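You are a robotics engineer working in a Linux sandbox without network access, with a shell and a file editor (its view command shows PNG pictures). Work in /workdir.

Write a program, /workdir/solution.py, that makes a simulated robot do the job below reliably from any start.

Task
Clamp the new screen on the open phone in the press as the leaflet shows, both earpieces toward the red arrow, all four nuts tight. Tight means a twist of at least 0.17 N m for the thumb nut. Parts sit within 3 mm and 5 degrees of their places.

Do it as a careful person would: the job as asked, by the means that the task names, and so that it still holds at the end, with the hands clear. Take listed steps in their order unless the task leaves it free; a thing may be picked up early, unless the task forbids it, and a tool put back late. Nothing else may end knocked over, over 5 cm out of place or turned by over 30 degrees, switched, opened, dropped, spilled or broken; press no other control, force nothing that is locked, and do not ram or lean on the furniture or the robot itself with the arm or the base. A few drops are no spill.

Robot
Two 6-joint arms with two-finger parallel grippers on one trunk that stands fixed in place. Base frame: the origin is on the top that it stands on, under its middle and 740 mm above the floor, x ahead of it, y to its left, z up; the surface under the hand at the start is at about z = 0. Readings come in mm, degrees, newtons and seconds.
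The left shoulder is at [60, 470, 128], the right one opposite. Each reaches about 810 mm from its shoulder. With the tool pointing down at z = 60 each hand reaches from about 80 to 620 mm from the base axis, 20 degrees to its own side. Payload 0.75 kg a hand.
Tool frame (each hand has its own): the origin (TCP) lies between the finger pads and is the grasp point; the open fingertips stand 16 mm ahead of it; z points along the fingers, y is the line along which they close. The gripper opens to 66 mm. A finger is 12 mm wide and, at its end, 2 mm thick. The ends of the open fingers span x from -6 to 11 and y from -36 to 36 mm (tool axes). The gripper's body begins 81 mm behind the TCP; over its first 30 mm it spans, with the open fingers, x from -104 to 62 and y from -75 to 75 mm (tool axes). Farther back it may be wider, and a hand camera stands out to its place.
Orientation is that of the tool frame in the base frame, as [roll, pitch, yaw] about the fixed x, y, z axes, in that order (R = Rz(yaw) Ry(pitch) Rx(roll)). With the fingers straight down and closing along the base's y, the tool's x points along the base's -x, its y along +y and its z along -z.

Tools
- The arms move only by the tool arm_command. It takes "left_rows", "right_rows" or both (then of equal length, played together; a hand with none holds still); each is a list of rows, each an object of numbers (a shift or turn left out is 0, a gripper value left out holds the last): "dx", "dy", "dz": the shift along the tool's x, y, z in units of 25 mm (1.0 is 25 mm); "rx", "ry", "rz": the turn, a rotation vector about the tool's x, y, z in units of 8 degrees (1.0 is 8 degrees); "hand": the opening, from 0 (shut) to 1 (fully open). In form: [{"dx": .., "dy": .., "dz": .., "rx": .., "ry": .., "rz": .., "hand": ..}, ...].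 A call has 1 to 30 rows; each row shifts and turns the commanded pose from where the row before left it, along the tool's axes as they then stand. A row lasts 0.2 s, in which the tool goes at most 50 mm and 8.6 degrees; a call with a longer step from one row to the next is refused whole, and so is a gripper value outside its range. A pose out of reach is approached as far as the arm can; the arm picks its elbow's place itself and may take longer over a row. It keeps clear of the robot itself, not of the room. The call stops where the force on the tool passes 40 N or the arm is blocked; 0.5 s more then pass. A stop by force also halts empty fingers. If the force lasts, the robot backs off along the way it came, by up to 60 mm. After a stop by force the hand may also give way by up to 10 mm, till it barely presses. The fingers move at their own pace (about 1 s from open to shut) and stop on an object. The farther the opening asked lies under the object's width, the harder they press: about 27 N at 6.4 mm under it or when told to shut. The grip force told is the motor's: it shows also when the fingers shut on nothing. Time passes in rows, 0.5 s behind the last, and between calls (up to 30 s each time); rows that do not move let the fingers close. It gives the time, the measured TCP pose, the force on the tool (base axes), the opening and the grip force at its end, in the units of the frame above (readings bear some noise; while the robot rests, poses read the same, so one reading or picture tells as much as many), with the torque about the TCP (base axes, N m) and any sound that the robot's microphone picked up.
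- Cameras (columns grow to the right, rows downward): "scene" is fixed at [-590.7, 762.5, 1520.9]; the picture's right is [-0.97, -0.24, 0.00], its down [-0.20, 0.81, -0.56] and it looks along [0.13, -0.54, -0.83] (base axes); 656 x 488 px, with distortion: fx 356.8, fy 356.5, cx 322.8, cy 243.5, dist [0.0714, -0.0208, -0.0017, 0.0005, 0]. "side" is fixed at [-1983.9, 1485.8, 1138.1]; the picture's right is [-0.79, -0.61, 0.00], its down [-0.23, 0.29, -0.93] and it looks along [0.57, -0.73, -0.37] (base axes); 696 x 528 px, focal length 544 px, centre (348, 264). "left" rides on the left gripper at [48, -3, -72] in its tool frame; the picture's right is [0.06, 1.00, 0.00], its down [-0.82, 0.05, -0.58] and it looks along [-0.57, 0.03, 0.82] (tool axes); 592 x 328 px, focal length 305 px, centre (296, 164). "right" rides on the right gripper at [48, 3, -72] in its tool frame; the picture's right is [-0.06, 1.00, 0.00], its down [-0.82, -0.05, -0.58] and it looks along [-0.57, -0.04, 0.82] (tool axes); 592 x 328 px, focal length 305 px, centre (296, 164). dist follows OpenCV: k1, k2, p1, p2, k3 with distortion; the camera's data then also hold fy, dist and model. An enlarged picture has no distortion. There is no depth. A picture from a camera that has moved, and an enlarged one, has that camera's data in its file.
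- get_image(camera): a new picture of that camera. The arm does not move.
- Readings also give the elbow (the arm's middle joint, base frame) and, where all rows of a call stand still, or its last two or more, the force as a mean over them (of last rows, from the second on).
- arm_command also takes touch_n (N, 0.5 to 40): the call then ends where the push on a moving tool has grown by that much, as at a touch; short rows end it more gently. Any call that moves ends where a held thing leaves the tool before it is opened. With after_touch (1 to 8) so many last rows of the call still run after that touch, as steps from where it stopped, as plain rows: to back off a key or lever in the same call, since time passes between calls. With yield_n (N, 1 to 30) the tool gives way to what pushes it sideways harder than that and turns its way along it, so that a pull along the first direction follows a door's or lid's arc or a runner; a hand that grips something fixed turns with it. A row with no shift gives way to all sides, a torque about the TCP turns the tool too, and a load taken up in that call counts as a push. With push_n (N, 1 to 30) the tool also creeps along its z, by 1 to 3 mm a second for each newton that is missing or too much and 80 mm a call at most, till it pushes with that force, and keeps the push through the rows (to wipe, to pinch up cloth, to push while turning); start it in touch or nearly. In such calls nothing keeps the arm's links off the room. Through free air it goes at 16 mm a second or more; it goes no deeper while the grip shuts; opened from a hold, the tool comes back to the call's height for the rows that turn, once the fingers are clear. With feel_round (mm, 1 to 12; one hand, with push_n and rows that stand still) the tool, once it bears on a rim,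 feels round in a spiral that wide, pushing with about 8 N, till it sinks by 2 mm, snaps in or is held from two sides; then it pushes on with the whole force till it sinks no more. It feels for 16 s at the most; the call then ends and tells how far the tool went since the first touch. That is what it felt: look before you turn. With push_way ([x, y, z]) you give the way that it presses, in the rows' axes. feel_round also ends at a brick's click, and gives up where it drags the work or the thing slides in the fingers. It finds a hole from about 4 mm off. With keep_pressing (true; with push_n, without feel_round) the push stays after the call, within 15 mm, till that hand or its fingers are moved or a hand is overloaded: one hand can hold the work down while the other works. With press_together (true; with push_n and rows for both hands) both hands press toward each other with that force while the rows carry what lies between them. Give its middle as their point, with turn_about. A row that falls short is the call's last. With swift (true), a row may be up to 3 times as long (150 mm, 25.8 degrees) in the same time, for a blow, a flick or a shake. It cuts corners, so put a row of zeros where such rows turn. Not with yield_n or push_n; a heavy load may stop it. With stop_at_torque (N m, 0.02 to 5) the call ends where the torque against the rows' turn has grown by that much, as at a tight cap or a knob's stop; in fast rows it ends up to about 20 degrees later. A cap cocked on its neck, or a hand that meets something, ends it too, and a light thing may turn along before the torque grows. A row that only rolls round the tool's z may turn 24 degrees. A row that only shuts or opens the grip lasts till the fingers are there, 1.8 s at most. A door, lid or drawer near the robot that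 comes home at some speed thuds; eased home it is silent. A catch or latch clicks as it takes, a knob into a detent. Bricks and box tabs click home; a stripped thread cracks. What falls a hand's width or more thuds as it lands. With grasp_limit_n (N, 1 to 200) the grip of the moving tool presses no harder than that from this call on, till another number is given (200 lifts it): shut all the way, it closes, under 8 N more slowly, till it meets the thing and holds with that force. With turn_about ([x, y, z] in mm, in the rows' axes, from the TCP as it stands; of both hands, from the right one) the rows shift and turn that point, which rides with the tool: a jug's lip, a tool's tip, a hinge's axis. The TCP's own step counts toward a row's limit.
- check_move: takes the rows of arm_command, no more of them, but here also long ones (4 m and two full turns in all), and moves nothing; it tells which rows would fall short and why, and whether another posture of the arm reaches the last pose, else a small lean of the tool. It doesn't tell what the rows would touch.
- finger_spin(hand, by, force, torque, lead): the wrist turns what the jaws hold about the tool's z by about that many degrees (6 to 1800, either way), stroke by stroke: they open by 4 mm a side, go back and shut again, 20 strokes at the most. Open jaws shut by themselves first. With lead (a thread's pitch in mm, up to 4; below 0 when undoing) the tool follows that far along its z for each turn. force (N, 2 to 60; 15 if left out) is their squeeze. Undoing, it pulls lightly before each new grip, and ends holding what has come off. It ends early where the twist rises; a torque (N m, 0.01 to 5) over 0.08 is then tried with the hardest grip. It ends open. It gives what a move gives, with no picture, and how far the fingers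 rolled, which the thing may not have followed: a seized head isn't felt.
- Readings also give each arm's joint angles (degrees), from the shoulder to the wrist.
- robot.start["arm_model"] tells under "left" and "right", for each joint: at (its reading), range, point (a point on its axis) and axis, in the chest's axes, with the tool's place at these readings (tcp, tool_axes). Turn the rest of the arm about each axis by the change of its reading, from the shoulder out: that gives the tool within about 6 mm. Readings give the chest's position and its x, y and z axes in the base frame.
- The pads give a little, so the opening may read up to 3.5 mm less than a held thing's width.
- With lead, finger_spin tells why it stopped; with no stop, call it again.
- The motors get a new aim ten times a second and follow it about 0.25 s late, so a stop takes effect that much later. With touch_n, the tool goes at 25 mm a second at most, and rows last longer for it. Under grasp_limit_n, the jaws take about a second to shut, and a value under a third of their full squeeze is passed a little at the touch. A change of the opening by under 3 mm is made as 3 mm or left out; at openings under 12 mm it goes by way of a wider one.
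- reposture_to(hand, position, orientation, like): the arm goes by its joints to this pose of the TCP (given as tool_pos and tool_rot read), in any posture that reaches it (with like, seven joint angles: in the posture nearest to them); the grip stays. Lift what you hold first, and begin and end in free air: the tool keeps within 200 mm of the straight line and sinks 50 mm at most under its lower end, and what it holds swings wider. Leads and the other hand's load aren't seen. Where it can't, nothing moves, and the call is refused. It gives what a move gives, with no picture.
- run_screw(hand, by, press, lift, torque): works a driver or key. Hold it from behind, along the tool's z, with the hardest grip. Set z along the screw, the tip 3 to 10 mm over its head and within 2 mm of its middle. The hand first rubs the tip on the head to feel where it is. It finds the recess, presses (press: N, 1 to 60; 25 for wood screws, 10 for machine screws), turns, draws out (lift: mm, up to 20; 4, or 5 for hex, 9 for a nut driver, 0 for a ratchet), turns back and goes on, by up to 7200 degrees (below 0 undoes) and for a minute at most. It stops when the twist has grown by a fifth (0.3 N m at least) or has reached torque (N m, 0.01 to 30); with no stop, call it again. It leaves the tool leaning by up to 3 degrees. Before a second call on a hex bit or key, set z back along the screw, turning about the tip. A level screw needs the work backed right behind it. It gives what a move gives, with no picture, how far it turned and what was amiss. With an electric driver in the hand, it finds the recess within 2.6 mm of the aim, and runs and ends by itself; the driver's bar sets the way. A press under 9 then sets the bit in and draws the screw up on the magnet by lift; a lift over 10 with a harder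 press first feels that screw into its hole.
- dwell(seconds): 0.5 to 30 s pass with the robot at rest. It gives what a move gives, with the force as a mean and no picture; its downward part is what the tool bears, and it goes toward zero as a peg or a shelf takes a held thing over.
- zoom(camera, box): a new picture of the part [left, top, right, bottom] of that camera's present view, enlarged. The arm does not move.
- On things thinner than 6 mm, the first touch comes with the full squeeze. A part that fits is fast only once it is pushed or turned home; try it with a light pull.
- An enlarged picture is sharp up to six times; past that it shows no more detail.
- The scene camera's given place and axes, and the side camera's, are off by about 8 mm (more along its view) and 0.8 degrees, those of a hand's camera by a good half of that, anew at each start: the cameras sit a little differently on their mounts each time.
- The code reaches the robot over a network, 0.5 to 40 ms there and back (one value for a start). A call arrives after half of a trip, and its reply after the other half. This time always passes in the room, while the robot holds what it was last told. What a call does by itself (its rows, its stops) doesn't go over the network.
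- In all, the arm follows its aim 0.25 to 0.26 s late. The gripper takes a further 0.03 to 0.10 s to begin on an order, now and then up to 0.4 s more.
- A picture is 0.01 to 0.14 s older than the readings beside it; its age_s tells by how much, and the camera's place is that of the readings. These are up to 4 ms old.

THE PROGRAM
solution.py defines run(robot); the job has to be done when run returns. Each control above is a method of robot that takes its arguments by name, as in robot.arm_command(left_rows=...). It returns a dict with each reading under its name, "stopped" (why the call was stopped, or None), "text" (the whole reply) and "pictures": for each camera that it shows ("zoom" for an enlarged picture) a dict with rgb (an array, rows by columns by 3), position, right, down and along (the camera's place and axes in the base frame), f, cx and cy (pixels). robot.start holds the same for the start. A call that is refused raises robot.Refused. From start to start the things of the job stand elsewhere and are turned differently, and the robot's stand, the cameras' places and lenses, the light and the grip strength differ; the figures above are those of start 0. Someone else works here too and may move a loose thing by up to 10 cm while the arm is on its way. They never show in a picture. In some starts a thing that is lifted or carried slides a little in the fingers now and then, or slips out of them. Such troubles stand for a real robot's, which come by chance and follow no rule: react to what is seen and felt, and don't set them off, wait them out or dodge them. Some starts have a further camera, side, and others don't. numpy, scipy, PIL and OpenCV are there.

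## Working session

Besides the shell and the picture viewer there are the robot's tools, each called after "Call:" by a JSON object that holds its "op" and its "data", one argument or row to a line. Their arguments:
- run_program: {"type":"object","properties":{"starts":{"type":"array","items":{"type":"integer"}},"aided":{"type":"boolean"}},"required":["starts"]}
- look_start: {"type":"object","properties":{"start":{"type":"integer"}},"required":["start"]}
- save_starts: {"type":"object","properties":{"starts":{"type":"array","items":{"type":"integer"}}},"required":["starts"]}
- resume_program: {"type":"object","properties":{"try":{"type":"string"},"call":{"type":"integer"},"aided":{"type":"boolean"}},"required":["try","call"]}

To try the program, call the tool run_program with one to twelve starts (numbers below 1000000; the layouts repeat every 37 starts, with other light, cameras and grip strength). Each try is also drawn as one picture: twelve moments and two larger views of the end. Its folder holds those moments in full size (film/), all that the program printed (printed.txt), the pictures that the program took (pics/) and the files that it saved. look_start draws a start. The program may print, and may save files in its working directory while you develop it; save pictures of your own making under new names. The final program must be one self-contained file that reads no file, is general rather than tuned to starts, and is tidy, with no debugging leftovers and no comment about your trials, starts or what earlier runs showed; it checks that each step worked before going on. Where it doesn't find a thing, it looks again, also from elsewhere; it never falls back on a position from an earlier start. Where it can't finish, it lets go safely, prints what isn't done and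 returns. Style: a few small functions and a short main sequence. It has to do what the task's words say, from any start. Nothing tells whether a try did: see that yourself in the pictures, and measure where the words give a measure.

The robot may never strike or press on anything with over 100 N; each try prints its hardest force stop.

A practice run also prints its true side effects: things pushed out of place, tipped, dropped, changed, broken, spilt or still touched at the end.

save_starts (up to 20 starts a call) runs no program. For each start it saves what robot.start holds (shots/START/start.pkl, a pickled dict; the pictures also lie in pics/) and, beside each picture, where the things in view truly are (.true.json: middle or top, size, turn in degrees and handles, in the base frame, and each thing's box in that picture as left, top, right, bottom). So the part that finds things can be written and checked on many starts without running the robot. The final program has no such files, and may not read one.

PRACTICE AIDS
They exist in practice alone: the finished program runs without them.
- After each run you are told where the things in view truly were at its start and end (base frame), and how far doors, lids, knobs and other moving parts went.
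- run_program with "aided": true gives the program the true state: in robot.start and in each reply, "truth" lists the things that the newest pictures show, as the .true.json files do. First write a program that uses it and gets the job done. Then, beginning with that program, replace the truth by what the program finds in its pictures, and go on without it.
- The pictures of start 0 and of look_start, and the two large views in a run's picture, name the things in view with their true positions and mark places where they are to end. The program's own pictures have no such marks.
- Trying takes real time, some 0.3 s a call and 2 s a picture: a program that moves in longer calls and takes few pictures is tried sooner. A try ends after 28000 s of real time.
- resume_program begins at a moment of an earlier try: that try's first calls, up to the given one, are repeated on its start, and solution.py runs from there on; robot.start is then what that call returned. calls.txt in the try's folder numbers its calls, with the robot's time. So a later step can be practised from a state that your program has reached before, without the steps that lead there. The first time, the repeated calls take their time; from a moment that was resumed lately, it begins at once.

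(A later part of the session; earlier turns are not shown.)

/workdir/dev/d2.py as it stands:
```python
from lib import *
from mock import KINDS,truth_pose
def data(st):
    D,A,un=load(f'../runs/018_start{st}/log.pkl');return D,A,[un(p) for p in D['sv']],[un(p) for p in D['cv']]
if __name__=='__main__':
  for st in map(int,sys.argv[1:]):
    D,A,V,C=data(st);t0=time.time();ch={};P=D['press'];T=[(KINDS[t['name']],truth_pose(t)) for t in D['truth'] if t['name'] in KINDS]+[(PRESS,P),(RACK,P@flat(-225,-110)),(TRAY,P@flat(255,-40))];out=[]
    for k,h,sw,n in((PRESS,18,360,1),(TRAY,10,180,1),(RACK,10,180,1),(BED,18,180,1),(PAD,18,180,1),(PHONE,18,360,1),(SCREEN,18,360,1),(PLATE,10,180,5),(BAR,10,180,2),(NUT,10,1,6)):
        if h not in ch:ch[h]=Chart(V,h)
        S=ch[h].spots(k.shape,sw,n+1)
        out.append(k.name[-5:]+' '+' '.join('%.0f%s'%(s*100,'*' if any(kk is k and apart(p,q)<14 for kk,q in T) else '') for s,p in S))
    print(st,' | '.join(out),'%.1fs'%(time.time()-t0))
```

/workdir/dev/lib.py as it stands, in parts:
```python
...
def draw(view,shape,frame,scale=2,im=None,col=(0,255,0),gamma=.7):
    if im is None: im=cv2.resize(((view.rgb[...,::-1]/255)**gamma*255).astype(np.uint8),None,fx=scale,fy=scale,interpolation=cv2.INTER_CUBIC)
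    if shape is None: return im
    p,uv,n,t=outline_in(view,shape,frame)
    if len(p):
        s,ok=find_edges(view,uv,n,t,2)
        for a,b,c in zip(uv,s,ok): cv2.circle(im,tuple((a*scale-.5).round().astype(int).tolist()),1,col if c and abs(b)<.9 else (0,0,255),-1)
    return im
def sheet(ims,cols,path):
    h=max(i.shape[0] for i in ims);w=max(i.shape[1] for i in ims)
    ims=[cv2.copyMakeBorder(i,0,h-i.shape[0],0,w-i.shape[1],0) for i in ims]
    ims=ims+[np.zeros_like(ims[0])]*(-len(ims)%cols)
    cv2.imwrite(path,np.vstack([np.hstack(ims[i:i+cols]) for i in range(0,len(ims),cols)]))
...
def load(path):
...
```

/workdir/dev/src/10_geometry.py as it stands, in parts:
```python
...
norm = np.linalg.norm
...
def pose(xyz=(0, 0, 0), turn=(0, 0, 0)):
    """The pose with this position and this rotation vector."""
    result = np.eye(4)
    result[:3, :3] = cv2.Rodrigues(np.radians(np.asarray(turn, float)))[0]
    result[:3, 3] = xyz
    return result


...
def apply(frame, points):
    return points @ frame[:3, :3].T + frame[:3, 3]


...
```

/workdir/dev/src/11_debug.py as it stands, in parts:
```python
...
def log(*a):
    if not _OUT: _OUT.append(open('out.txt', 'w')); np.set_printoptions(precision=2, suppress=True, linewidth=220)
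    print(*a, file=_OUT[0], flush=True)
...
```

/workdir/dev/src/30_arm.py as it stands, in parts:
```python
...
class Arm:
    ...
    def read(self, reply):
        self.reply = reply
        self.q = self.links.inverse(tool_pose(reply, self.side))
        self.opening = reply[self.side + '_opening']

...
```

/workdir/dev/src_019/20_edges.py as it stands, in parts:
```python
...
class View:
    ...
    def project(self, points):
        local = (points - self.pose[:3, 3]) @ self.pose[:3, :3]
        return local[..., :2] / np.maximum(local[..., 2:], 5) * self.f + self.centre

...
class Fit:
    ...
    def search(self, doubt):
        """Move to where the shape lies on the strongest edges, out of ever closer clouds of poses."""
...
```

```bash
cd /workdir/dev; cat src/55_search.py src/20_edges.py; cat d6.py
```

```text
# ---------------------------------------------------------------- searching pictures for things

CELL, DIRECTIONS = 2.5, 24
GROUND = np.stack(np.meshgrid(np.arange(-40, 700, CELL), np.arange(-660, 560, CELL), [0.], indexing='ij'), -1)[:, :, 0]


def sharpness(view, points):
    """How well a view shows these points of a level plane."""
    rays = points - view.pose[:3, 3]
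    return (view.shows(view.project(points)) & (rays @ view.pose[:3, 2] > 20)) * -rays[..., 2] / (rays ** 2).sum(-1)


class Chart:
    """The colour steps in one level plane, each cell as the two sharpest views show it."""

    def __init__(self, views, height):
        self.height, points = height, GROUND + height * UP
        weights = np.array([cv2.erode(sharpness(view, points).astype(np.float32), np.ones((3, 3))) for view in views])
        order = np.argsort(weights, 0)[:-3:-1]
        self.slopes = np.zeros((2, 3) + order.shape, np.float32)
        for number, view in enumerate(views):
            blur = max(CELL * view.f / (view.pose[2, 3] - height) / 3, .5)
            image = 2 * np.sqrt(sample(cv2.GaussianBlur(view.rgb, (0, 0), blur), view.project(points)) + 20)
            np.copyto(self.slopes, np.moveaxis(np.gradient(image, axis=(0, 1)), -1, 1)[:, :, None], where=order == number)
        weights = np.take_along_axis(weights, order, 0) ** 2
        self.weights = weights / (weights.sum(0) + 1e-12)

    def response(self, direction, *tint):
        """Where edges with this outward direction and colour step lie, from 0 to 255."""
        across, along = np.tensordot(np.float32(about(2, direction * 360 / DIRECTIONS).T[:2, :2]), self.slopes, 1)
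        step = np.tensordot(np.float32(tint), across, 1) if any(tint) else abs(across).mean(0)
        step = np.clip(step - abs(along).mean(0), 0, None)
        return np.pad(cv2.dilate(np.uint8(255 * (self.weights * step / (step + .35)).sum(0) + .5), np.ones((2, 2))), 100)

    def spots(self, shape, sweep, count):
        """The likeliest places of a shape, turned by up to sweep degrees: pairs of score and pose."""
        rows, response = shape(1e4 * UP + 1), functools.cache(self.response)
        rows = rows[::1 + len(rows) // 80]
        best, yaws = np.zeros((2,) + GROUND.shape[:2], np.float32)
        for yaw in np.arange(0, sweep, np.degrees(2 * CELL / norm(rows[:, :2], axis=1).max())):
            cells = (rows[:, :3] @ about(2, yaw).T / CELL + 100).round().astype(int)
            directions = ((np.degrees(np.arctan2(rows[:, 7], rows[:, 6])) + yaw) * DIRECTIONS / 360).round() % DIRECTIONS
            score = np.zeros(best.shape, np.uint16)
            for (i, j, _), direction, tint in zip(cells, directions, rows[:, 9:]):
                score += response(direction, *tint)[i:i + best.shape[0], j:j + best.shape[1]]
            yaws[score > best], best = yaw, np.maximum(best, score)
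        peaks = np.argwhere(best == cv2.dilate(best, np.ones((9, 9))))
        peaks = peaks[np.argsort(-best[tuple(peaks.T)])[:count]]
        return [(best[i, j] / 255 / len(rows), flat(*GROUND[i, j, :2] - CELL / 2, self.height, yaws[i, j])) for i, j in peaks]


# ---------------------------------------------------------------- fitting shapes to pictures

class View:
    """A picture of a hand camera, with the readings that it was taken at."""

    def __init__(self, arm, picture, scale=1):
        self.arm, self.q, self.opening, scale = arm, arm.q, arm.opening, min(scale, 1)
        self.rgb = cv2.resize(picture['rgb'].astype(np.float32), None, fx=scale, fy=scale, interpolation=cv2.INTER_AREA)
        self.f, self.centre = scale * picture['f'], scale * np.array([picture['cx'], picture['cy']])
        self.blockers = []  # things that may stand in front of what is looked for
        self.size = np.array(self.rgb.shape[1::-1])
        self.place()

    def place(self):
        """Set the camera's pose by the arm's present calibration, and mask the fingers."""
        self.tool = self.arm.tool_at(self.q)
        self.pose = self.tool @ self.arm.mount
        self.free = np.ones(self.rgb.shape[:2], np.uint8)
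        for side in (1, -1):
            self.hide(apply(self.tool, (FINGER_HULL + [0, self.opening / 2, 0]) * [1, side, 1]))

    def hide(self, points):
        """Mask the convex body that these points span."""
        hull = cv2.convexHull(self.project(points).round().astype(np.int32))
        cv2.fillConvexPoly(self.free, hull, 0)
        cv2.polylines(self.free, [hull], True, 0, 5)

    def project(self, points):
        local = (points - self.pose[:3, 3]) @ self.pose[:3, :3]
        return local[..., :2] / np.maximum(local[..., 2:], 5) * self.f + self.centre

    def shows(self, pixels):
        at = np.clip(pixels, 3, self.size - 4)
        return (at == pixels).all(-1) & (self.free[at[..., 1].astype(int), at[..., 0].astype(int)] > 0)


def sample(image, pixels):
    grid = (pixels - .5).astype(np.float32)
    return cv2.remap(image, grid[..., 0], grid[..., 1], cv2.INTER_LINEAR, borderMode=cv2.BORDER_REPLICATE)


def outline_in(view, shape, frame):
    """Where a shape's edges should show: points, pixels, outward normals and colour steps."""
    points, tangents, outward, tints = np.split(shape(apply(inv(frame), view.pose[:3, 3])), 4, 1)
    pixels, ahead, outside = (view.project(apply(frame, points + .1 * d)) for d in (0, tangents, outward))
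    normals = unit(ahead - pixels)[:, ::-1] * [1, -1]
    normals *= np.sign(((outside - pixels) * normals).sum(1, keepdims=True))
    seen = view.shows(pixels)
    if view.blockers:
        places = apply(frame, points)
        rays = places + np.arange(2, 70, 2.5)[:, None, None] * unit(view.pose[:3, 3] - places)
        seen &= np.min([thing.distance(rays) for thing in view.blockers], axis=(0, 1)) > .8
    return points[seen], pixels[seen], normals[seen], tints[seen]


def edge_strength(view, pixels, normals, tints, reach):
    """Colour profiles across the expected edges, and how well each step in them matches."""
    steps = np.arange(-reach, reach + .01, .5)
    across = pixels[:, None] + steps[:, None] * normals[:, None]
    along = normals[:, None, ::-1] * [1, -1]
    profile = sum(sample(view.rgb, across + k * along) for k in (-1.2, 0, 1.2)) / 3
    slope = gaussian_filter1d(profile, 1.6, axis=1, order=1, mode='nearest') * 2
    signed = (slope * tints[:, None]).sum(2)
    strength = np.where(tints.any(1, keepdims=True), signed, norm(slope, axis=2) / 1.7)
    return steps, profile, slope, strength / np.sqrt(profile.mean(2) / 100 + .2)


def find_edges(view, pixels, normals, tints, reach):
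    """For each expected edge: how far along its normal it lies, and whether one was found."""
    steps, profile, slope, strength = edge_strength(view, pixels, normals, tints, reach + 2)
    peaks = (strength >= np.roll(strength, 1, 1)) & (strength >= np.roll(strength, -1, 1))
    best = (np.sqrt(np.maximum(strength, 0)) * peaks * np.exp(-(steps / reach) ** 2)).argmax(1)
    each = np.arange(len(best))
    light = ((profile / 255) ** GAMMA * slope[each, best][:, None]).sum(2)  # blur is even only in linear light
    rise = gaussian_filter1d(light, 1.6, axis=1, order=1, mode='nearest')
    top = np.where(abs(np.arange(len(steps)) - best[:, None]) <= 2, rise, -np.inf).argmax(1).clip(1, len(steps) - 2)
    a, b, c = (rise[each, top + k] for k in (-1, 0, 1))
    shift = steps[top] + .5 * np.clip(.5 * (a - c) / np.minimum(a - 2 * b + c, -1e-9), -1, 1)
    return shift, strength[each, best] > FAINTEST_EDGE


def pixel_slopes(view, frame, points, pixels, normals):
    """How far each edge moves in the picture per mm or degree that its shape moves."""
    nudged = [view.project(apply(frame @ pose(d[:3], d[3:]), points)) for d in np.eye(6) * .01]
    return ((np.array(nudged) - pixels) * normals).sum(2).T * 100


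class Fit:
    """A shape's pose fitted to its edges in some views.

    doubt is the spread of the guess along and about the shape's own axes;
    match is the share of the edges that were found where they belong, worst that share in the poorest view.
    """

    def __init__(self, shape, guess, views, doubt, reaches=(6, 4, 2.5, 2), search=True):
        self.shape, self.views, self.pose, self.match, self.worst, self.count = shape, views, guess, 0, 0, 0
        self.information = prior = np.diag(1 / np.asarray(doubt, float) ** 2)
        if search:
            self.search(np.asarray(doubt))
        for reach in reaches:
            parts = [self.equations(view, reach) for view in views]
            rows = np.vstack(parts)
            if len(rows) < 12:
                return
            slopes, shifts, found = rows[:, :6], rows[:, 6], rows[:, 7]
            moved, step = twist(inv(guess) @ self.pose), np.zeros(6)
            for width in reach * np.array([.7, .5, .35, .25, .2]):
                weights = found / (1 + ((shifts - slopes @ step) / width) ** 2) ** 2 / (EDGE_NOISE * reach / 2) ** 2
                self.information = slopes.T @ (slopes * weights[:, None]) + prior
                step = np.linalg.solve(self.information, slopes.T @ (weights * shifts) - prior @ moved)
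            self.pose = self.pose @ pose(step[:3], step[3:])
        hits = [part[:, 7] * (abs(part[:, 6] - part[:, :6] @ step) < .9) for part in parts if len(part)]
        self.count, self.worst = sum(map(np.sum, hits)), min(map(np.mean, hits))
        self.match = self.count / len(rows)

    def equations(self, view, reach):
        points, pixels, normals, tints = outline_in(view, self.shape, self.pose)
        if not len(points):
            return np.zeros((0, 8))
        return np.c_[(pixel_slopes(view, self.pose, points, pixels, normals), *find_edges(view, pixels, normals, tints, reach))]

    def search(self, doubt):
        """Move to where the shape lies on the strongest edges, out of ever closer clouds of poses."""
        slopes, strengths = [], []
        for view in self.views:
            points, pixels, normals, tints = outline_in(view, self.shape, self.pose)
            if len(points):
                slopes.append(pixel_slopes(view, self.pose, points, pixels, normals))
                strengths.append(edge_strength(view, pixels, normals, tints, SEARCH_REACH)[3])
        if not slopes:
            return
        slopes, strengths = np.vstack(slopes), np.clip(np.vstack(strengths), 0, 3 * FAINTEST_EDGE)
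        cloud = np.random.default_rng(0).normal(size=(6000, 6)) * doubt
        moves = np.vstack([np.zeros(6), cloud])
        for blur, closer in ((5, .3), (3, .1), (2, .04), (1.5, 0)):
            at = np.clip(2 * (moves @ slopes.T + SEARCH_REACH) + .5, 0, 4 * SEARCH_REACH).astype(int)
            score = gaussian_filter1d(strengths, blur, axis=1)[np.arange(len(slopes)), at].mean(1)
            best = moves[np.argsort(.04 * ((moves / doubt) ** 2).sum(1) - score)[:30]]
            moves = np.vstack([best, np.repeat(best, 80, 0) + closer * cloud[:80 * len(best)]])
        self.pose = self.pose @ pose(best[0, :3], best[0, 3:])

    @property
    def merit(self):
        """The match, less where it rests on few edges."""
        return self.match * self.count / (self.count + 6)
from d2 import *
import lib
def mk(st):
    run='018' if os.path.exists(f'../runs/018_start{st}') else '016'
    D,A,un=load(f'../runs/{run}_start{st}/log.pkl');V=[un(p) for p in D['sv']];b=Bench(FakeRobot(D['start']));b.arms=[A['right'],A['left']];P=b.press=D['press']
    for a in b.arms: x,y,_=a.links.shoulder; a.home=flat(x+260,y,230)@DOWN
    fx=[Thing(PRESS,P)]+[Thing(STUD,P@flat(*at,STUD_HEIGHT)) for at in STUDS]
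    T=[(KINDS[t['name']],truth_pose(t)) for t in D.get('truth',D['start']['truth']) if t['name'] in KINDS];return b,V,T,D,un,fx
def stocked(st):
    b,V,T,D,un,fx=mk(st);fx+=find_fixtures(V,fx);b.fixtures+=fx
    b.hints=[Thing(PIN,fx[-1].pose@flat(*at)) for at in RACK_HOLES]+[Thing(PIN,b.press@flat(*at,PIN_HEIGHT)) for at in HOLES]
    take_stock(b,V);return b,V,T,D,un
if __name__=='__main__':
  for st in map(int,sys.argv[1:]):
    L=[];lib.log=lambda *a:L.append(a)
    t0=time.time();b,V,T,D,un=stocked(st)
    pickle.dump(([(t.kind.name,t.pose) for t in b.things],[(t.kind.name,t.pose) for t in b.fixtures[8:]]),open(f'/tmp/stock{st}.pkl','wb'))
    err=[(t.kind.name[-4:],round(min([norm(Thing(k,q).middle-t.middle) for k,q in T if k is t.kind] or [-1]))) for t in b.things if t.kind is not PIN]
    print('==',st,'%.0fs'%(time.time()-t0),[float(a[3]) for a in L if 'fixture' in a[0]],'missing',[k.name for k in PARTS if b.missing(k)],[e for e in err if e[1]>4],flush=True)
```

```bash
cd /workdir; for s in 20 21 22 23 24 25 26 27 28 29 30 31; do echo == $s $(grep -E "fixture" runs/028_start$s/out.txt | tr -s ' ' | tr '\n' ' '); done; grep -E "STOCK|PICK|ASIDE|TROUBLE|candidate pressure|refit pressure|STOP" runs/028_start22/out.txt | cut -c1-260 | head -48; echo; grep -v TEXT runs/028_start20/out.txt | grep -E -A200 "slipped out" | grep -E "STOCK|PICK|ASIDE|PUSH|TROUBLE|candidate pressure|refit pressure|STOP|  grip" | cut -c1-250 | head -40
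```

```text
== 20 fixture leaflet [ 1. -171. -11. 0. -0. -180.] 0.73 fixture tray [256. -39. -13. -0. 0. -0.] 0.61 fixture rack [-224. -111. -5. -0. 0. 0.] 0.89
== 21 fixture leaflet [ 49. -171. -13. 0. -0. -180.] 0.59 fixture tray [255. -40. -12. -0. 0. -0.] 0.63 fixture rack [-225. -110. -4. -0. -0. 0.] 0.92
== 22 fixture leaflet [-583. -153. -5. -0. -0. -90.] 0.56 fixture tray [255. -40. -12. -0. 0. -0.] 0.49 fixture rack [-225. -110. -4. -0. -0. 0.] 0.77
== 23 fixture leaflet [ -0. -168. -8. -0. 0. 180.] 0.75 fixture tray [255. -40. -12. -0. -0. -0.] 0.64 fixture rack [-225. -110. -4. 0. 0. -0.] 0.88
== 24 fixture leaflet [ -84. -154. -9. 0. -0. -179.] 0.73 fixture tray [255. -40. -13. 0. 0. -0.] 0.63 fixture rack [-225. -110. -4. 0. 0. 0.] 0.83
== 25 fixture leaflet [ 0. -171. -9. 0. -0. -180.] 0.68 fixture tray [255. -40. -12. 0. 0. -0.] 0.57 fixture rack [-225. -110. -4. 0. -0. 0.] 0.91
== 26 fixture leaflet [ -0. -168. -9. -0. 0. -180.] 0.7 fixture tray [255. -38. -13. -0. 0. -0.] 0.63 fixture rack [-225. -109. -4. -0. -0. -0.] 0.87
== 27 fixture leaflet [ 1. -170. -8. 0. -0. -180.] 0.71 fixture tray [255. -41. -12. 0. 0. -0.] 0.65 fixture rack [-225. -110. -4. -0. 0. -0.] 0.88
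== 28 fixture leaflet [ 1. -172. -11. 0. -0. -180.] 0.68 fixture tray [255. -40. -12. 0. 0. 0.] 0.6 fixture rack [-225. -111. -4. 0. -0. 0.] 0.91
== 29 fixture leaflet [ -2. -168. -9. -0. -0. 180.] 0.73 fixture tray [255. -39. -13. -0. 0. -0.] 0.68 fixture rack [-225. -109. -4. -0. 0. 0.] 0.89
== 30 fixture leaflet [ 0. -170. -9. 0. -0. -180.] 0.66 fixture tray [255. -39. -12. 0. 0. -0.] 0.6 fixture rack [-225. -110. -4. 0. -0. 0.] 0.88
== 31 fixture leaflet [ -0. -168. -8. 0. -0. -180.] 0.75 fixture tray [255. -40. -12. -0. 0. -0.] 0.73 fixture rack [-225. -110. -4. -0. 0. -0.] 0.87
   candidate pressure plate [ 465. -124.    8.] 0 1.3 0.63 False
   candidate pressure plate [177. 117.  25.] 0 1.15 0.61 False
   candidate pressure plate [165. 183.   8.] 0 1.12 0.6 False
   candidate pressure plate [182. 183.   8.] 0 1.09 0.58 False
   candidate pressure plate [385.  88.   8.] 0 1.01 0.6 False
   candidate pressure plate [180. -44.  26.] 0 0.84 0.6 False
STOCK [('bed', 244, 378, 18, 0), ('hone', 135, 265, 18, 0), ('reen', 213, 264, 16, 0), ('pad', 292, 265, 18, 0), (' bar', 125, -261, 6, 0), (' bar', 332, -313, 5, 0), ('late', 465, -124, 4, 0), (' nut', 178, -182, 7, 0), (' nut', 163, -130, 8, 0), (' nut', 63,
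ASIDE guide pin right [ 301. -124.   26.] 0 142.2
PICK guide pin left 116.2
ASIDE guide pin right [ 301. -161.   25.] 0 203.6
PICK guide pin left 253.9
PICK guide pin right 301.4
PICK guide pin right 386.2
PICK bed left 347.9
PICK phone left 487.5
PICK screen left 536.7
PICK pad left 579.3
PICK pressure plate right 433.1
STOP stopped in row 9 (right hand): the force on the tool passed its limit at 48 N (the reading [ 439.64 -269.21  181.89] [28. 14. 81. -1. 86. 28.] 631.8
TROUBLE the right arm was stopped on its way 632.5
   candidate pressure plate [ 464. -123.    8.] 0 0.89 0.55 False
   candidate pressure plate [506. 273.   8.] 0 1.25 0.7 False
   candidate pressure plate [376. -77.   8.] 0 1.19 0.66 False
   candidate pressure plate [177. 114.  26.] 0 1.15 0.62 False
   candidate pressure plate [376. -58.   8.] 0 1.14 0.63 False
   candidate pressure plate [385.  83.   8.] 0 1.07 0.63 False
   candidate pressure plate [513. 296.   8.] 0 1.06 0.64 False
   candidate pressure plate [172.  43.  45.] 0 1.75 0.77 True
   candidate pressure plate [172.  43.  45.] 0 1.68 0.71 True
   candidate pressure plate [497. 271.  19.] 6 1.42 0.72 False
   candidate pressure plate [485. 263.  31.] 4 1.37 0.75 False
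   candidate pressure plate [475. 257.  41.] 5 1.31 0.75 False
   candidate pressure plate [464. 251.  53.] 7 1.28 0.72 False
STOCK [(' bar', 124, -261, 5, 0), (' bar', 332, -313, 5, 0), (' nut', 178, -182, 7, 0), (' nut', 163, -129, 7, 0), (' nut', 64, -132, 7, 0), ('late', 497, 271, 15, 6), (' nut', 440, 195, 8, 13)] missing []
PICK pressure plate left 701.1
STOP stopped in row 23 (left hand): the arm was blocked (hand on something outside); the comman [429.08 211.44 163.26] [-33.  17.  79.  -4.  84.   6.] 714.6
TROUBLE the left arm was stopped on its way 715.4
   candidate pressure plate [499. 269.  19.] 6 0.78 0.55 False
   candidate pressure plate [178. 120.  27.] 0 1.42 0.7 True
   candidate pressure plate [396. -59.   9.] 0 1.12 0.65 False
   candidate pressure plate [213.  86.  26.] 0 1.11 0.66 False
   candidate pressure plate [396. -29.   8.] 0 1.04 0.64 False
   candidate pressure plate [179. -38.  26.] 0 0.99 0.65 True
   candidate pressure plate [409. -57.   8.] 0 0.95 0.66 False
   candidate pressure plate [175.  43.  49.] 3 1.57 0.74 True
   candidate pressure plate [383. -71.  52.] 3 1.31 0.73 False
   candidate pressure plate [385. -68.  47.] 6 1.25 0.71 True
   candidate pressure plate [194.  81.  91.] 6 1.25 0.73 False

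TROUBLE the pressure plate slipped out of the fingers 566.0
   candidate pressure plate [ 125. -123.  144.] 0 0.62 0.55 False
   candidate pressure plate [ 452. -189.    8.] 0 1.34 0.54 False
   candidate pressure plate [ 115. -623.    9.] 0 1.11 0.58 False
   candidate pressure plate [ 237. -624.    8.] 0 1.06 0.56 False
   candidate pressure plate [ 163. -623.    8.] 0 0.97 0.55 False
   candidate pressure plate [ 256. -624.    8.] 0 0.88 0.57 False
   candidate pressure plate [ 219. -624.    8.] 0 0.86 0.57 False
STOCK [(' bar', 193, -222, 5, 0), (' bar', 65, -137, 5, 0), (' nut', 198, -169, 7, 0), (' nut', 273, -349, 8, 0), (' nut', 258, -399, 7, 0), (' nut', 175, -368, 7, 0), ('late', 452, -189, 4, 0)] missing []
  refit pressure plate [ 0.8 -1.6 -0.2  2.2 -0.4 -0.1] z 7.9 lean 2 0.54 0.54 37
  refit pressure plate [ 0.2 -1.1  6.3 19.6  2.1  1.7] z 14.4 lean 20 0.76 0.76 65
PUSH pressure plate [ 452. -189.   11.] [ 379. -186.   32.    0.   -0.  100.] [55.  2. -0.] 669.4
STOP stopped in row 11 (right hand): the force on the tool passed its limit at 40 N (the readin [ 408.37 -174.59   50.05] [ 40.  25.  90.  -0.  64. -56.] 682.8
   candidate pressure plate [ 137. -166.    8.] 0 1.43 0.69 True
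   candidate pressure plate [227.  71.  29.] 0 1.22 0.69 True
   candidate pressure plate [223. -79.  26.] 0 1.13 0.65 False
   candidate pressure plate [ 358. -620.    8.] 0 0.98 0.53 False
   candidate pressure plate [336. 204.  22.] 0 0.95 0.53 False
   candidate pressure plate [559. -31.   8.] 0 0.82 0.53 False
   candidate pressure plate [223.  -7.  50.] 4 1.56 0.72 True
   candidate pressure plate [ 140. -166.   13.] 2 1.47 0.68 False
   candidate pressure plate [ 405. -150.   89.] 9 1.35 0.69 False
   candidate pressure plate [ 405. -121.   90.] 7 1.22 0.74 False
   candidate pressure plate [231.  77.  85.] 4 1.09 0.68 False
   candidate pressure plate [412. -98.  87.] 13 0.99 0.68 False
STOCK [(' bar', 65, -137, 5, 0), (' bar', 193, -223, 4, 0), (' nut', 197, -169, 7, 0), (' nut', 175, -368, 7, 0), (' nut', 273, -348, 8, 0), (' nut', 258, -399, 7, 0), ('late', 141, -166, 9, 2)] missing []
PICK pressure plate right 717.4
  refit pressure plate [ 0.3  2.2 -0.7 -7.9  0.1  0.1] z 12.3 lean 10 1.0 1.0 91
  grip [13.  0. 11.  0. -0.  0.] 66 [ 82.   8. 123. -13.  51.  13.] [ 72.  33.  72.  -0.  75. -16.]
  refit pressure plate [-0.2 -0.   0.6 -0.8  0.1 -0. ] z 12.9 lean 10 0.94 0.86 147
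  refit pressure plate [ 0.9 -0.4 -1.9 -0.1 -0.9  0.1] z 50.7 lean 1 1.0 1.0 63
PICK clamp bar right 821.9
  grip [ -1.   0.   9.   0.  -0. 180.] 29.6 [ 90.   9. 122.  -2.  50. 137.] [70. 24. 87. -0. 69. 72.]
PICK clamp bar right 865.1
  grip [ -1.   0.   8.   0.  -0. 180.] 29.6 [ 62.   1. 133.  -1.  46.  81.] [72. 38. 62. -0. 80. 75.]
PICK thumb nut right 909.5
  grip [-0. -0.  6.  0. -0. 75.] 37.0 [ 66.   8. 122.  -0.  49.   8.] [74. 21. 89. -0. 71.  1.]
PICK thumb nut right 1044.8
  grip [-0. -0.  6.  0. -0. 45.] 37.0 [ 30.  -5. 140.  -0.  46.  -6.] [76. 35. 64. -0. 81.  3.]
```

```bash
cd /workdir/dev; cat > v1.py <<'EOF'
from lib import *
run=sys.argv[1]
D,A,un=load(f'../runs/{run}/log.pkl');V=[un(p) for p in D['sv']]
ims=[]
for v in V:
    im=draw(v,None,None,1)
    for n,size,r,p in D['fixtures']:
        if n in('leaflet','tray','rack','press'):
            c=apply(p,np.array([[a*size[0]/2,b*size[1]/2,0] for a,b in((1,1),(1,-1),(-1,-1),(-1,1),(1,1))]))
            pts=np.vstack([np.linspace(a,b,30) for a,b in zip(c,c[1:])]);ok=(pts-v.pose[:3,3])@v.pose[:3,2]>20
            for u in v.project(pts[ok]): cv2.circle(im,tuple(u.astype(int).tolist()),1,(255,0,255),-1)
    ims.append(im)
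sheet(ims,3,'/tmp/a.png')
EOF
python3 v1.py 028_start22
```

```text
(no output)
```

View /tmp/a.png

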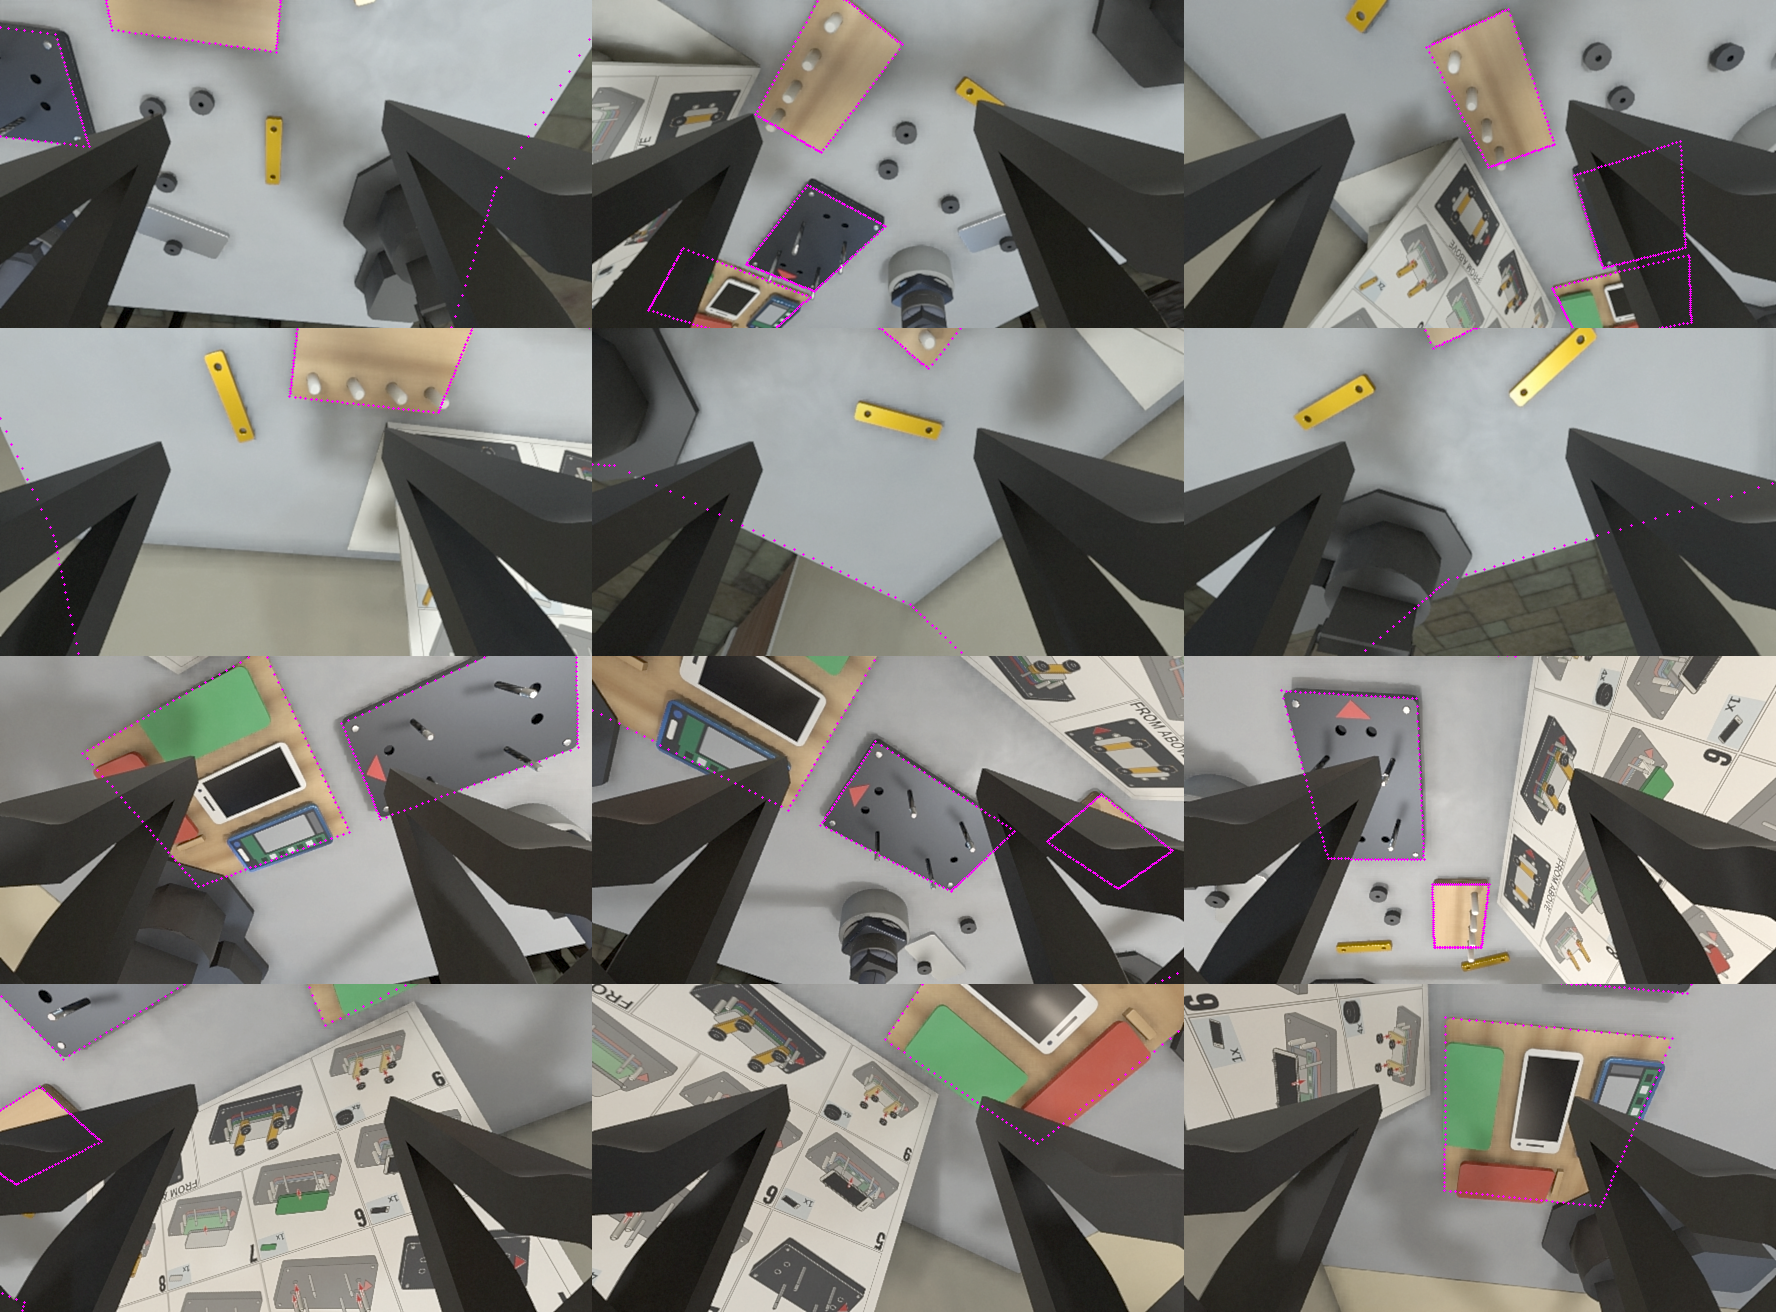

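```bash
cd /workdir/dev; cat > h4.py <<'EOF'
import re,sys,numpy as np
for s in sys.argv[2:]:
    L=open(f'/workdir/runs/{sys.argv[1]}_start{s}/out.txt').read().split('\n');print('==',s,[l for l in L if 'VARIANT' in l]);K=[];H={}
    for l in L:
        if l.startswith('TQ'): tq=l
        if l.startswith('TOTAL tight') and 'unknown' not in l:
            p=np.array([float(v) for v in re.search(r'\[([-\d.]+), ([-\d.]+),',l).groups()])
            if not any(np.linalg.norm(p-k)<10 for k in K):K.append(p)
            i=[np.linalg.norm(p-k)<10 for k in K].index(True);t=int(l.split()[2])
            H.setdefault(i,[]).append((t,' '.join(x.replace(':0.',':').replace(':-0.',':-') for x in tq.split('op')[0].split()[1:]),tq.split()[-1]))
    for i,h in H.items():
        end=max(x[0] for x in h);j=next(k for k,x in enumerate(h) if x[0]>=end-2)
        print('ABCD'[i],K[i],'r0:',h[0][0],h[0][1]);print('     r1:',h[1][0],h[1][1])
        for x in h[max(j-1,0):j+2]: print('        ',x[0],'L'+x[2],x[1])
EOF
python3 h4.py 028 20 23 25 28 29 31 | cut -c1-150
```

```text
== 20 ['VARIANT 2']
A [185. -44.] r0: 1883 5:04 10:14 14:12 18:12 22:11 26:10 30:10 34:10 38:13 42:14 46:10 50:13 54:06 58:09 62:11 66:03 71:08 75:09 79:11 83:04 88:14
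     r1: 1967 5:10 9:13 13:11 17:10 21:10 25:13 29:10 33:02 38:12 42:08 46:11 50:09 54:08 58:08 62:08 66:12 70:11 74:14 78:13 82:08 86:09
         2283 L0.37 8:25 12:22 17:29 21:28 25:33 29:33 33:38
         2311 L0.5 7:32 13:30 19:38 24:49 26:46 29:47 31:50 33:50 36:53
         2312 L0.5 7:57
B [185.  32.] r0: 1893 5:09 9:02 14:07 18:04 23:06 27:05 32:04 36:07 40:07 44:09 48:03 53:07 57:05 61:12 66:06 69:09 74:03 78:10 83:10 87:00
     r1: 1979 5:00 11:02 16:01 21:04 26:01 31:01 37:-01 42:02 48:-02 54:00 59:-02 65:01 70:03 75:00 81:03 86:-04
         2259 L0.32 8:27 12:25 16:32 20:27 24:36
         2270 L0.37 7:31 11:31 15:30 19:53
         2270 L0.5 7:53
C [251.  32.] r0: 1882 5:03 10:03 15:05 20:03 24:05 29:06 33:02 38:04 43:09 47:06 51:05 56:05 60:03 65:03 69:10 73:04 78:05 83:09 87:07
     r1: 1970 5:03 10:06 14:01 20:08 24:01 29:02 34:05 39:08 43:03 47:08 51:14 56:07 60:09 64:06 67:13 72:06 76:10 80:13 84:12 88:13
         2301 L0.37 8:32 12:34 16:34 20:41
         2320 L0.5 7:46 10:39 14:49 16:47 19:47 21:49 24:50 26:51
         2320 L0.5 7:58
D [251. -44.] r0: 1893 5:06 10:02 15:06 19:02 24:04 29:07 33:03 38:08 41:00 47:09 51:04 56:07 60:02 65:05 69:01 75:04 79:-01 85:13 89:03
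     r1: 1980 5:01 11:00 16:08 20:06 24:02 30:04 34:01 40:00 45:02 50:00 56:02 61:04 66:14 69:08 73:14 77:01 83:13 87:14
         2237 L0.27 7:15 11:15 16:17 20:17 24:20 28:15 32:23 36:26 40:30
         2263 L0.32 8:18 13:21 17:20 21:21 26:25 30:29 33:39
         2263 L0.37 7:46
== 23 ['VARIANT 0']
A [335. -94.] r0: 1895 5:03 10:06 14:08 18:06 22:09 26:06 29:08 34:06 38:10 42:09 45:11 49:08 53:11 57:10 62:07 66:10 69:11 73:09 77:09 82:12 85:10 89
     r1: 1983 5:06 9:03 13:08 18:05 22:04 26:05 30:09 34:03 39:09 43:00 48:09 53:06 56:03 61:07 65:05 69:03 74:03 79:05 83:04 88:09
         2226 L0.38 8:29 11:34 16:09 24:25 29:18 35:10 42:42
         2247 L0.5 8:32 13:40 17:34 23:42 26:42 29:54
         2247 L0.5 7:50 9:49 12:53
B [335. -18.] r0: 1890 5:04 9:02 14:-03 20:04 25:05 29:06 33:09 37:08 41:03 45:08 49:10 53:09 57:10 61:07 65:05 70:05 74:05 78:09 82:08 86:11 90:08
     r1: 1978 5:07 9:11 13:06 17:04 21:07 26:04 30:05 34:03 39:09 43:07 47:06 51:10 55:06 59:07 63:11 67:04 71:06 75:-01 81:04 85:06 89:06
         2265 L0.34 7:25 12:31 16:36
         2293 L0.38 8:27 12:25 16:34 20:34 25:37 28:37 32:34 37:34 39:55
         2293 L0.5 7:57
C [401. -18.] r0: 1887 5:07 9:07 13:07 17:08 21:02 26:08 30:07 34:09 38:08 42:06 46:08 50:11 54:06 58:05 62:12 66:08 70:03 75:09 79:08 83:09 87:05
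     r1: 1975 5:08 9:10 13:05 17:09 21:07 25:04 30:08 34:10 38:05 42:04 46:08 50:01 55:06 60:04 64:05 68:10 72:10 76:12 80:09 84:08 88:09
         2199 L0.25 6:24 10:18 14:26
         2213 L0.28 7:22 11:19 15:26 19:20 22:44
         2213 L0.31 6:50
D [401. -94.] r0: 1893 5:08 9:03 14:07 18:11 22:11 26:11 30:06 34:08 37:04 42:07 46:03 51:05 55:05 59:08 63:04 68:02 72:02 78:02 82:05 86:10
     r1: 1980 5:05 9:07 13:05 18:04 22:09 26:05 30:05 34:06 38:09 42:10 46:10 50:06 54:05 58:05 63:02 68:06 72:05 76:10 80:06 84:10 87:11
         2205 L0.5 7:37 12:40 16:38 20:44 23:46 26:44 29:41 33:43 36:48 39:48 41:41 45:57
         2208 L0.5 7:52
== 25 ['VARIANT 0']
A [185. -44.] r0: 1886 5:05 10:05 14:04 18:11 22:09 26:04 30:10 34:07 38:05 42:11 47:06 50:12 55:02 59:07 63:12 68:11 71:08 75:10 79:08 84:03 88:07
     r1: 1975 5:08 9:09 13:10 17:08 21:11 25:06 29:09 33:10 37:10 41:09 45:03 50:00 55:02 60:08 64:12 68:10 72:05 76:05 80:05 84:02 89:01
         2261 L0.31 8:23 12:26 15:23 20:27 24:36
         2285 L0.34 8:21 12:27 16:32 20:29 24:29 28:33 32:38
         2287 L0.38 8:29 11:52
B [185.  32.] r0: 1895 5:09 9:-01 14:04 19:02 24:05 28:10 32:07 36:07 40:04 45:04 49:03 53:05 58:02 63:07 67:06 71:-01 77:04 81:07 85:05 89:10
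     r1: 1985 5:08 9:02 14:03 19:04 23:02 28:09 32:01 37:01 42:08 46:03 51:11 55:02 60:09 64:03 68:04 72:10 77:02 81:09 86:01 91:03
         2325 L0.5 7:40 11:47 14:41 17:40 21:49 24:34 29:51
         2330 L0.5 7:55
C [251.  32.] r0: 1892 5:02 10:03 15:03 20:01 25:00 30:09 34:05 38:03 43:04 47:08 51:09 55:10 59:09 63:07 67:08 71:04 76:04 80:03 85:06 89:02
     r1: 1980 5:04 10:07 13:06 17:05 22:10 26:07 30:04 34:10 38:05 42:07 46:01 52:08 56:05 60:09 64:11 68:09 72:06 75:07 79:10 84:06 88:08
         2264 L0.28 7:22 11:23 15:26 19:30
         2274 L0.31 8:23 11:25 16:28 19:39
         2274 L0.34 7:48
D [251. -44.] r0: 1885 5:07 9:04 13:08 18:02 22:04 27:-01 33:00 38:-01 43:05 48:02 52:06 56:08 60:03 65:09 69:03 74:00 79:-01 85:11 88:09
     r1: 1971 5:07 9:00 14:-03 20:06 25:-02 30:01 35:02 40:05 44:04 49:06 53:-02 59:05 63:05 67:-01 73:03 77:00 83:03 87:01
         2290 L0.38 7:36 11:41
         2313 L0.5 8:35 12:45 15:43 19:47 21:46 24:49 26:46 29:47 31:46 34:47 37:43 40:46 42:50 45:33 51:53
         2315 L0.5 7:47 10:48 12:44
== 28 ['VARIANT 0']
A [185. -44.] r0: 1888 5:05 9:08 13:04 17:09 21:08 26:00 31:09 35:03 39:09 44:02 49:-01 54:09 58:05 62:05 66:01 72:03 76:02 81:03 86:09
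     r1: 1974 5:07 9:08 13:03 18:08 22:05 26:06 30:06 34:05 38:06 42:06 46:06 50:06 54:01 59:07 63:07 67:-01 73:04 77:06 81:02 86:03
         2255 L0.5 8:28 14:37 19:36 23:46 27:36 31:49 34:41 37:47 40:50 42:49 45:53
         2258 L0.5 7:47 9:54
B [185.  32.] r0: 1891 5:03 10:00 15:08 19:06 23:01 28:01 33:07 37:07 41:10 45:12 50:05 54:10 58:14 62:00 67:05 71:09 75:07 79:10 83:05 88:-02
     r1: 1982 5:10 9:08 13:01 18:02 23:01 28:02 33:03 38:04 42:03 47:08 51:06 55:02 60:06 64:04 68:03 73:06 77:03 82:09 85:00 91:07
         2265 L0.34 8:23 12:35
         2269 L0.38 7:29 12:34 15:50
         2269 L0.5 6:58
C [251.  32.] r0: 1883 5:07 9:04 13:07 17:06 21:03 26:02 31:02 36:01 41:00 46:01 51:-01 57:03 62:03 66:08 70:01 76:07 79:06 83:05 87:07
     r1: 1969 5:12 9:09 13:05 17:05 21:03 26:01 31:07 35:06 39:03 44:06 48:02 53:03 58:09 61:04 66:03 70:09 74:09 78:08 82:03 87:09
         2235 L0.34 8:33 12:32 15:38
         2239 L0.38 8:34 11:39
         2239 L0.5 7:47 9:59
D [251. -44.] r0: 1887 5:03 10:04 14:05 19:03 23:11 27:01 32:08 36:00 41:08 46:02 51:02 55:01 60:07 64:08 68:09 72:01 77:11 82:03 86:09
     r1: 1972 5:02 10:04 15:02 19:03 24:01 29:07 33:03 38:06 42:01 47:03 52:08 56:01 61:04 65:06 70:01 74:05 79:07 82:07 87:00
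         2204 L0.5 8:37 12:39 16:48 19:42 22:49 25:50 27:53
         2209 L0.5 7:49 10:46 12:55
== 29 ['VARIANT 2']
A [335.   6.] r0: 1893 5:04 10:08 14:06 18:04 23:04 28:12 32:07 35:07 40:11 43:11 47:08 52:07 55:08 59:09 63:06 68:05 72:08 76:07 80:05 84:08 89:04
     r1: 1983 5:08 9:07 13:05 18:05 22:06 26:07 30:09 34:02 39:04 44:08 48:02 53:06 57:08 61:07 65:05 70:09 74:09 78:07 82:06 86:05 90:06
         2149 L0.22 6:15 10:08 15:16 19:19 23:21 27:15 31:23
         2229 L0.27 7:18 11:14 16:20 20:18 24:13 29:09 34:11 40:14 45:12 50:13 54:15 59:18 63:16 67:17 71:19 75:20 79:19 83:20 86:41
         2229 L0.27 6:50
B [335.  82.] r0: 1893 5:09 9:08 13:04 17:11 22:07 26:06 30:09 34:08 38:09 42:05 47:06 51:10 55:07 59:07 62:10 66:05 71:02 76:07 80:07 84:09 88:09
     r1: 1979 5:03 10:01 15:08 20:02 24:12 29:02 34:06 38:07 42:04 47:05 51:01 56:10 61:07 64:04 69:09 73:04 78:05 82:04 87:07
         2265 L0.37 7:35 11:36 16:38
         2269 L0.5 7:37 12:54
C [401.  82.] r0: 1884 5:04 10:05 14:07 18:07 22:08 26:06 31:07 35:04 39:06 43:07 47:06 51:07 55:06 60:08 64:08 68:09 72:08 76:07 80:05 84:11 88:11
     r1: 1971 5:06 9:08 13:06 18:04 22:02 27:07 31:01 37:03 42:05 46:05 51:06 55:01 60:00 66:05 70:03 75:06 79:11 83:01 89:04
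         2243 L0.27 7:16 11:21 15:20 19:18 23:24 27:25 31:26 35:25 39:28
         2258 L0.32 8:15 13:21 18:17 22:36
         2258 L0.37 7:41
D [401.   6.] r0: 1889 5:10 9:09 13:07 17:05 22:06 26:08 30:06 34:10 38:09 42:08 46:02 51:06 55:03 60:05 65:06 69:01 74:05 78:08 83:06 87:05
     r1: 1978 5:06 10:07 13:05 18:05 22:05 27:04 31:06 36:06 40:08 44:08 48:06 52:07 56:05 60:08 64:08 68:09 72:07 76:09 81:09 85:03 89:10
         2199 L0.27 7:01 15:08 21:06 27:07 33:06 40:08 46:06 52:06 59:06 65:13 70:07 76:13 81:13 86:12 91:17
         2253 L0.27 7:09 13:14 18:12 23:10 28:21 32:20 36:22 40:24 44:26 48:26 52:26 56:27 59:50
         2253 L0.32 7:53
== 31 ['VARIANT 0']
A [335. -94.] r0: 1893 5:02 10:04 14:02 19:01 24:04 29:04 33:03 38:01 43:08 47:01 52:08 56:02 61:07 65:04 69:12 74:02 78:02 83:05 87:06
     r1: 1981 5:07 9:06 13:03 18:06 22:08 26:06 30:07 34:05 38:08 42:05 46:09 50:10 54:06 58:07 62:08 66:06 70:03 75:01 80:07 84:03 89:11
         2304 L0.38 7:41
         2310 L0.5 7:39 12:43 14:48 17:48 20:54
         2310 L0.5 7:54
B [335. -18.] r0: 1889 5:05 9:03 14:03 19:07 22:12 27:05 31:10 35:10 39:12 43:09 47:06 51:04 55:05 59:10 64:05 68:05 72:02 77:07 81:01 86:04
     r1: 1975 5:03 10:04 14:05 18:11 23:00 28:06 32:07 36:08 40:04 44:02 49:04 54:05 58:04 62:07 66:07 70:07 74:08 78:05 82:05 87:10
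         2278 L0.31 7:24 11:25 15:30 19:39
         2293 L0.34 8:25 12:27 16:32 20:32 23:44
         2293 L0.38 7:47
C [401. -18.] r0: 1687 5:07 9:06 13:04 17:04 22:06 26:09 30:05 34:03 39:08 43:06 47:09 51:05 55:07 59:09 63:09 67:07 71:08 75:07 79:04 83:05 88:09
     r1: 1774 5:04 9:09 13:07 17:07 21:11 25:04 30:04 34:06 38:06 42:05 46:07 51:11 55:08 59:05 63:07 67:06 71:04 75:06 79:06 83:05 88:06
         2272 L0.31 8:20 12:24 16:23 20:24 24:22 28:29 32:29 36:29 40:30 43:34
         2282 L0.34 8:27 12:32 15:31 19:47
         2282 L0.38 7:60
D [401. -94.] r0: 1894 5:11 9:12 13:09 17:14 21:11 25:07 29:11 33:04 37:09 41:06 45:10 49:08 53:06 58:04 62:09 66:09 70:07 74:12 78:09 81:14 86:13 90:
     r1: 1979 5:03 9:06 13:06 17:05 22:02 26:04 31:05 35:04 40:08 44:07 48:08 52:03 56:02 61:06 65:05 70:04 74:05 78:05 83:05 87:05
         2241 L0.25 6:14 11:21 15:19 18:24 22:24 26:23 31:26
         2272 L0.28 7:09 13:17 17:18 21:24 25:26 29:24 33:23 37:36
         2272 L0.31 7:34
```

```bash
cd /workdir; ls runs | tr '\n' ' ' | cut -c1-1500; echo; for d in runs/02[1-6]_start*; do echo $d $(grep -cE "UNDO|FWD|TQ|STEP" $d/out.txt); done | head -40; ls dev/x*.py
```

```text
002_start0 003_start0 004_start1 005_start0 005_start17 005_start4 005_start9 006_start0 007_start6 008_start6 009_start0 009_start13 009_start17 009_start3 009_start4 009_start9 010_start3 010_start4 011_start3 011_start4 011_start6 012_start0 012_start13 012_start3 013_start3 013_start4 014_start18 014_start2 014_start6 015_start3 015_start4 015_start6 016_start12 016_start14 016_start16 016_start18 016_start19 016_start4 016_start6 016_start8 017_start12 018_start0 018_start1 018_start10 018_start11 018_start13 018_start15 018_start17 018_start2 018_start3 018_start5 018_start7 018_start9 019_start0 019_start1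 019_start11 019_start13 019_start14 019_start15 019_start16 019_start19 019_start2 019_start5 019_start7 019_start9 020_start16 021_start16 022_start16 023_start16 024_start16 025_start16 025_start4 026_start11 027_start0 027_start1 027_start11 027_start13 027_start14 027_start15 027_start16 027_start19 027_start2 027_start5 027_start7 027_start9 028_start20 028_start21 028_start22 028_start23 028_start24 028_start25 028_start26 028_start27 028_start28 028_start29 028_start30 028_start31 

runs/021_start16 26
runs/022_start16 0
runs/023_start16 6
runs/024_start16 28
runs/025_start16 16
runs/025_start4 16
runs/026_start11 0
dev/x0.py
dev/x1.py
dev/x2.py
dev/x3.py
dev/x4.py
dev/x5.py
dev/x6.py
dev/x7.py
dev/x8.py
```

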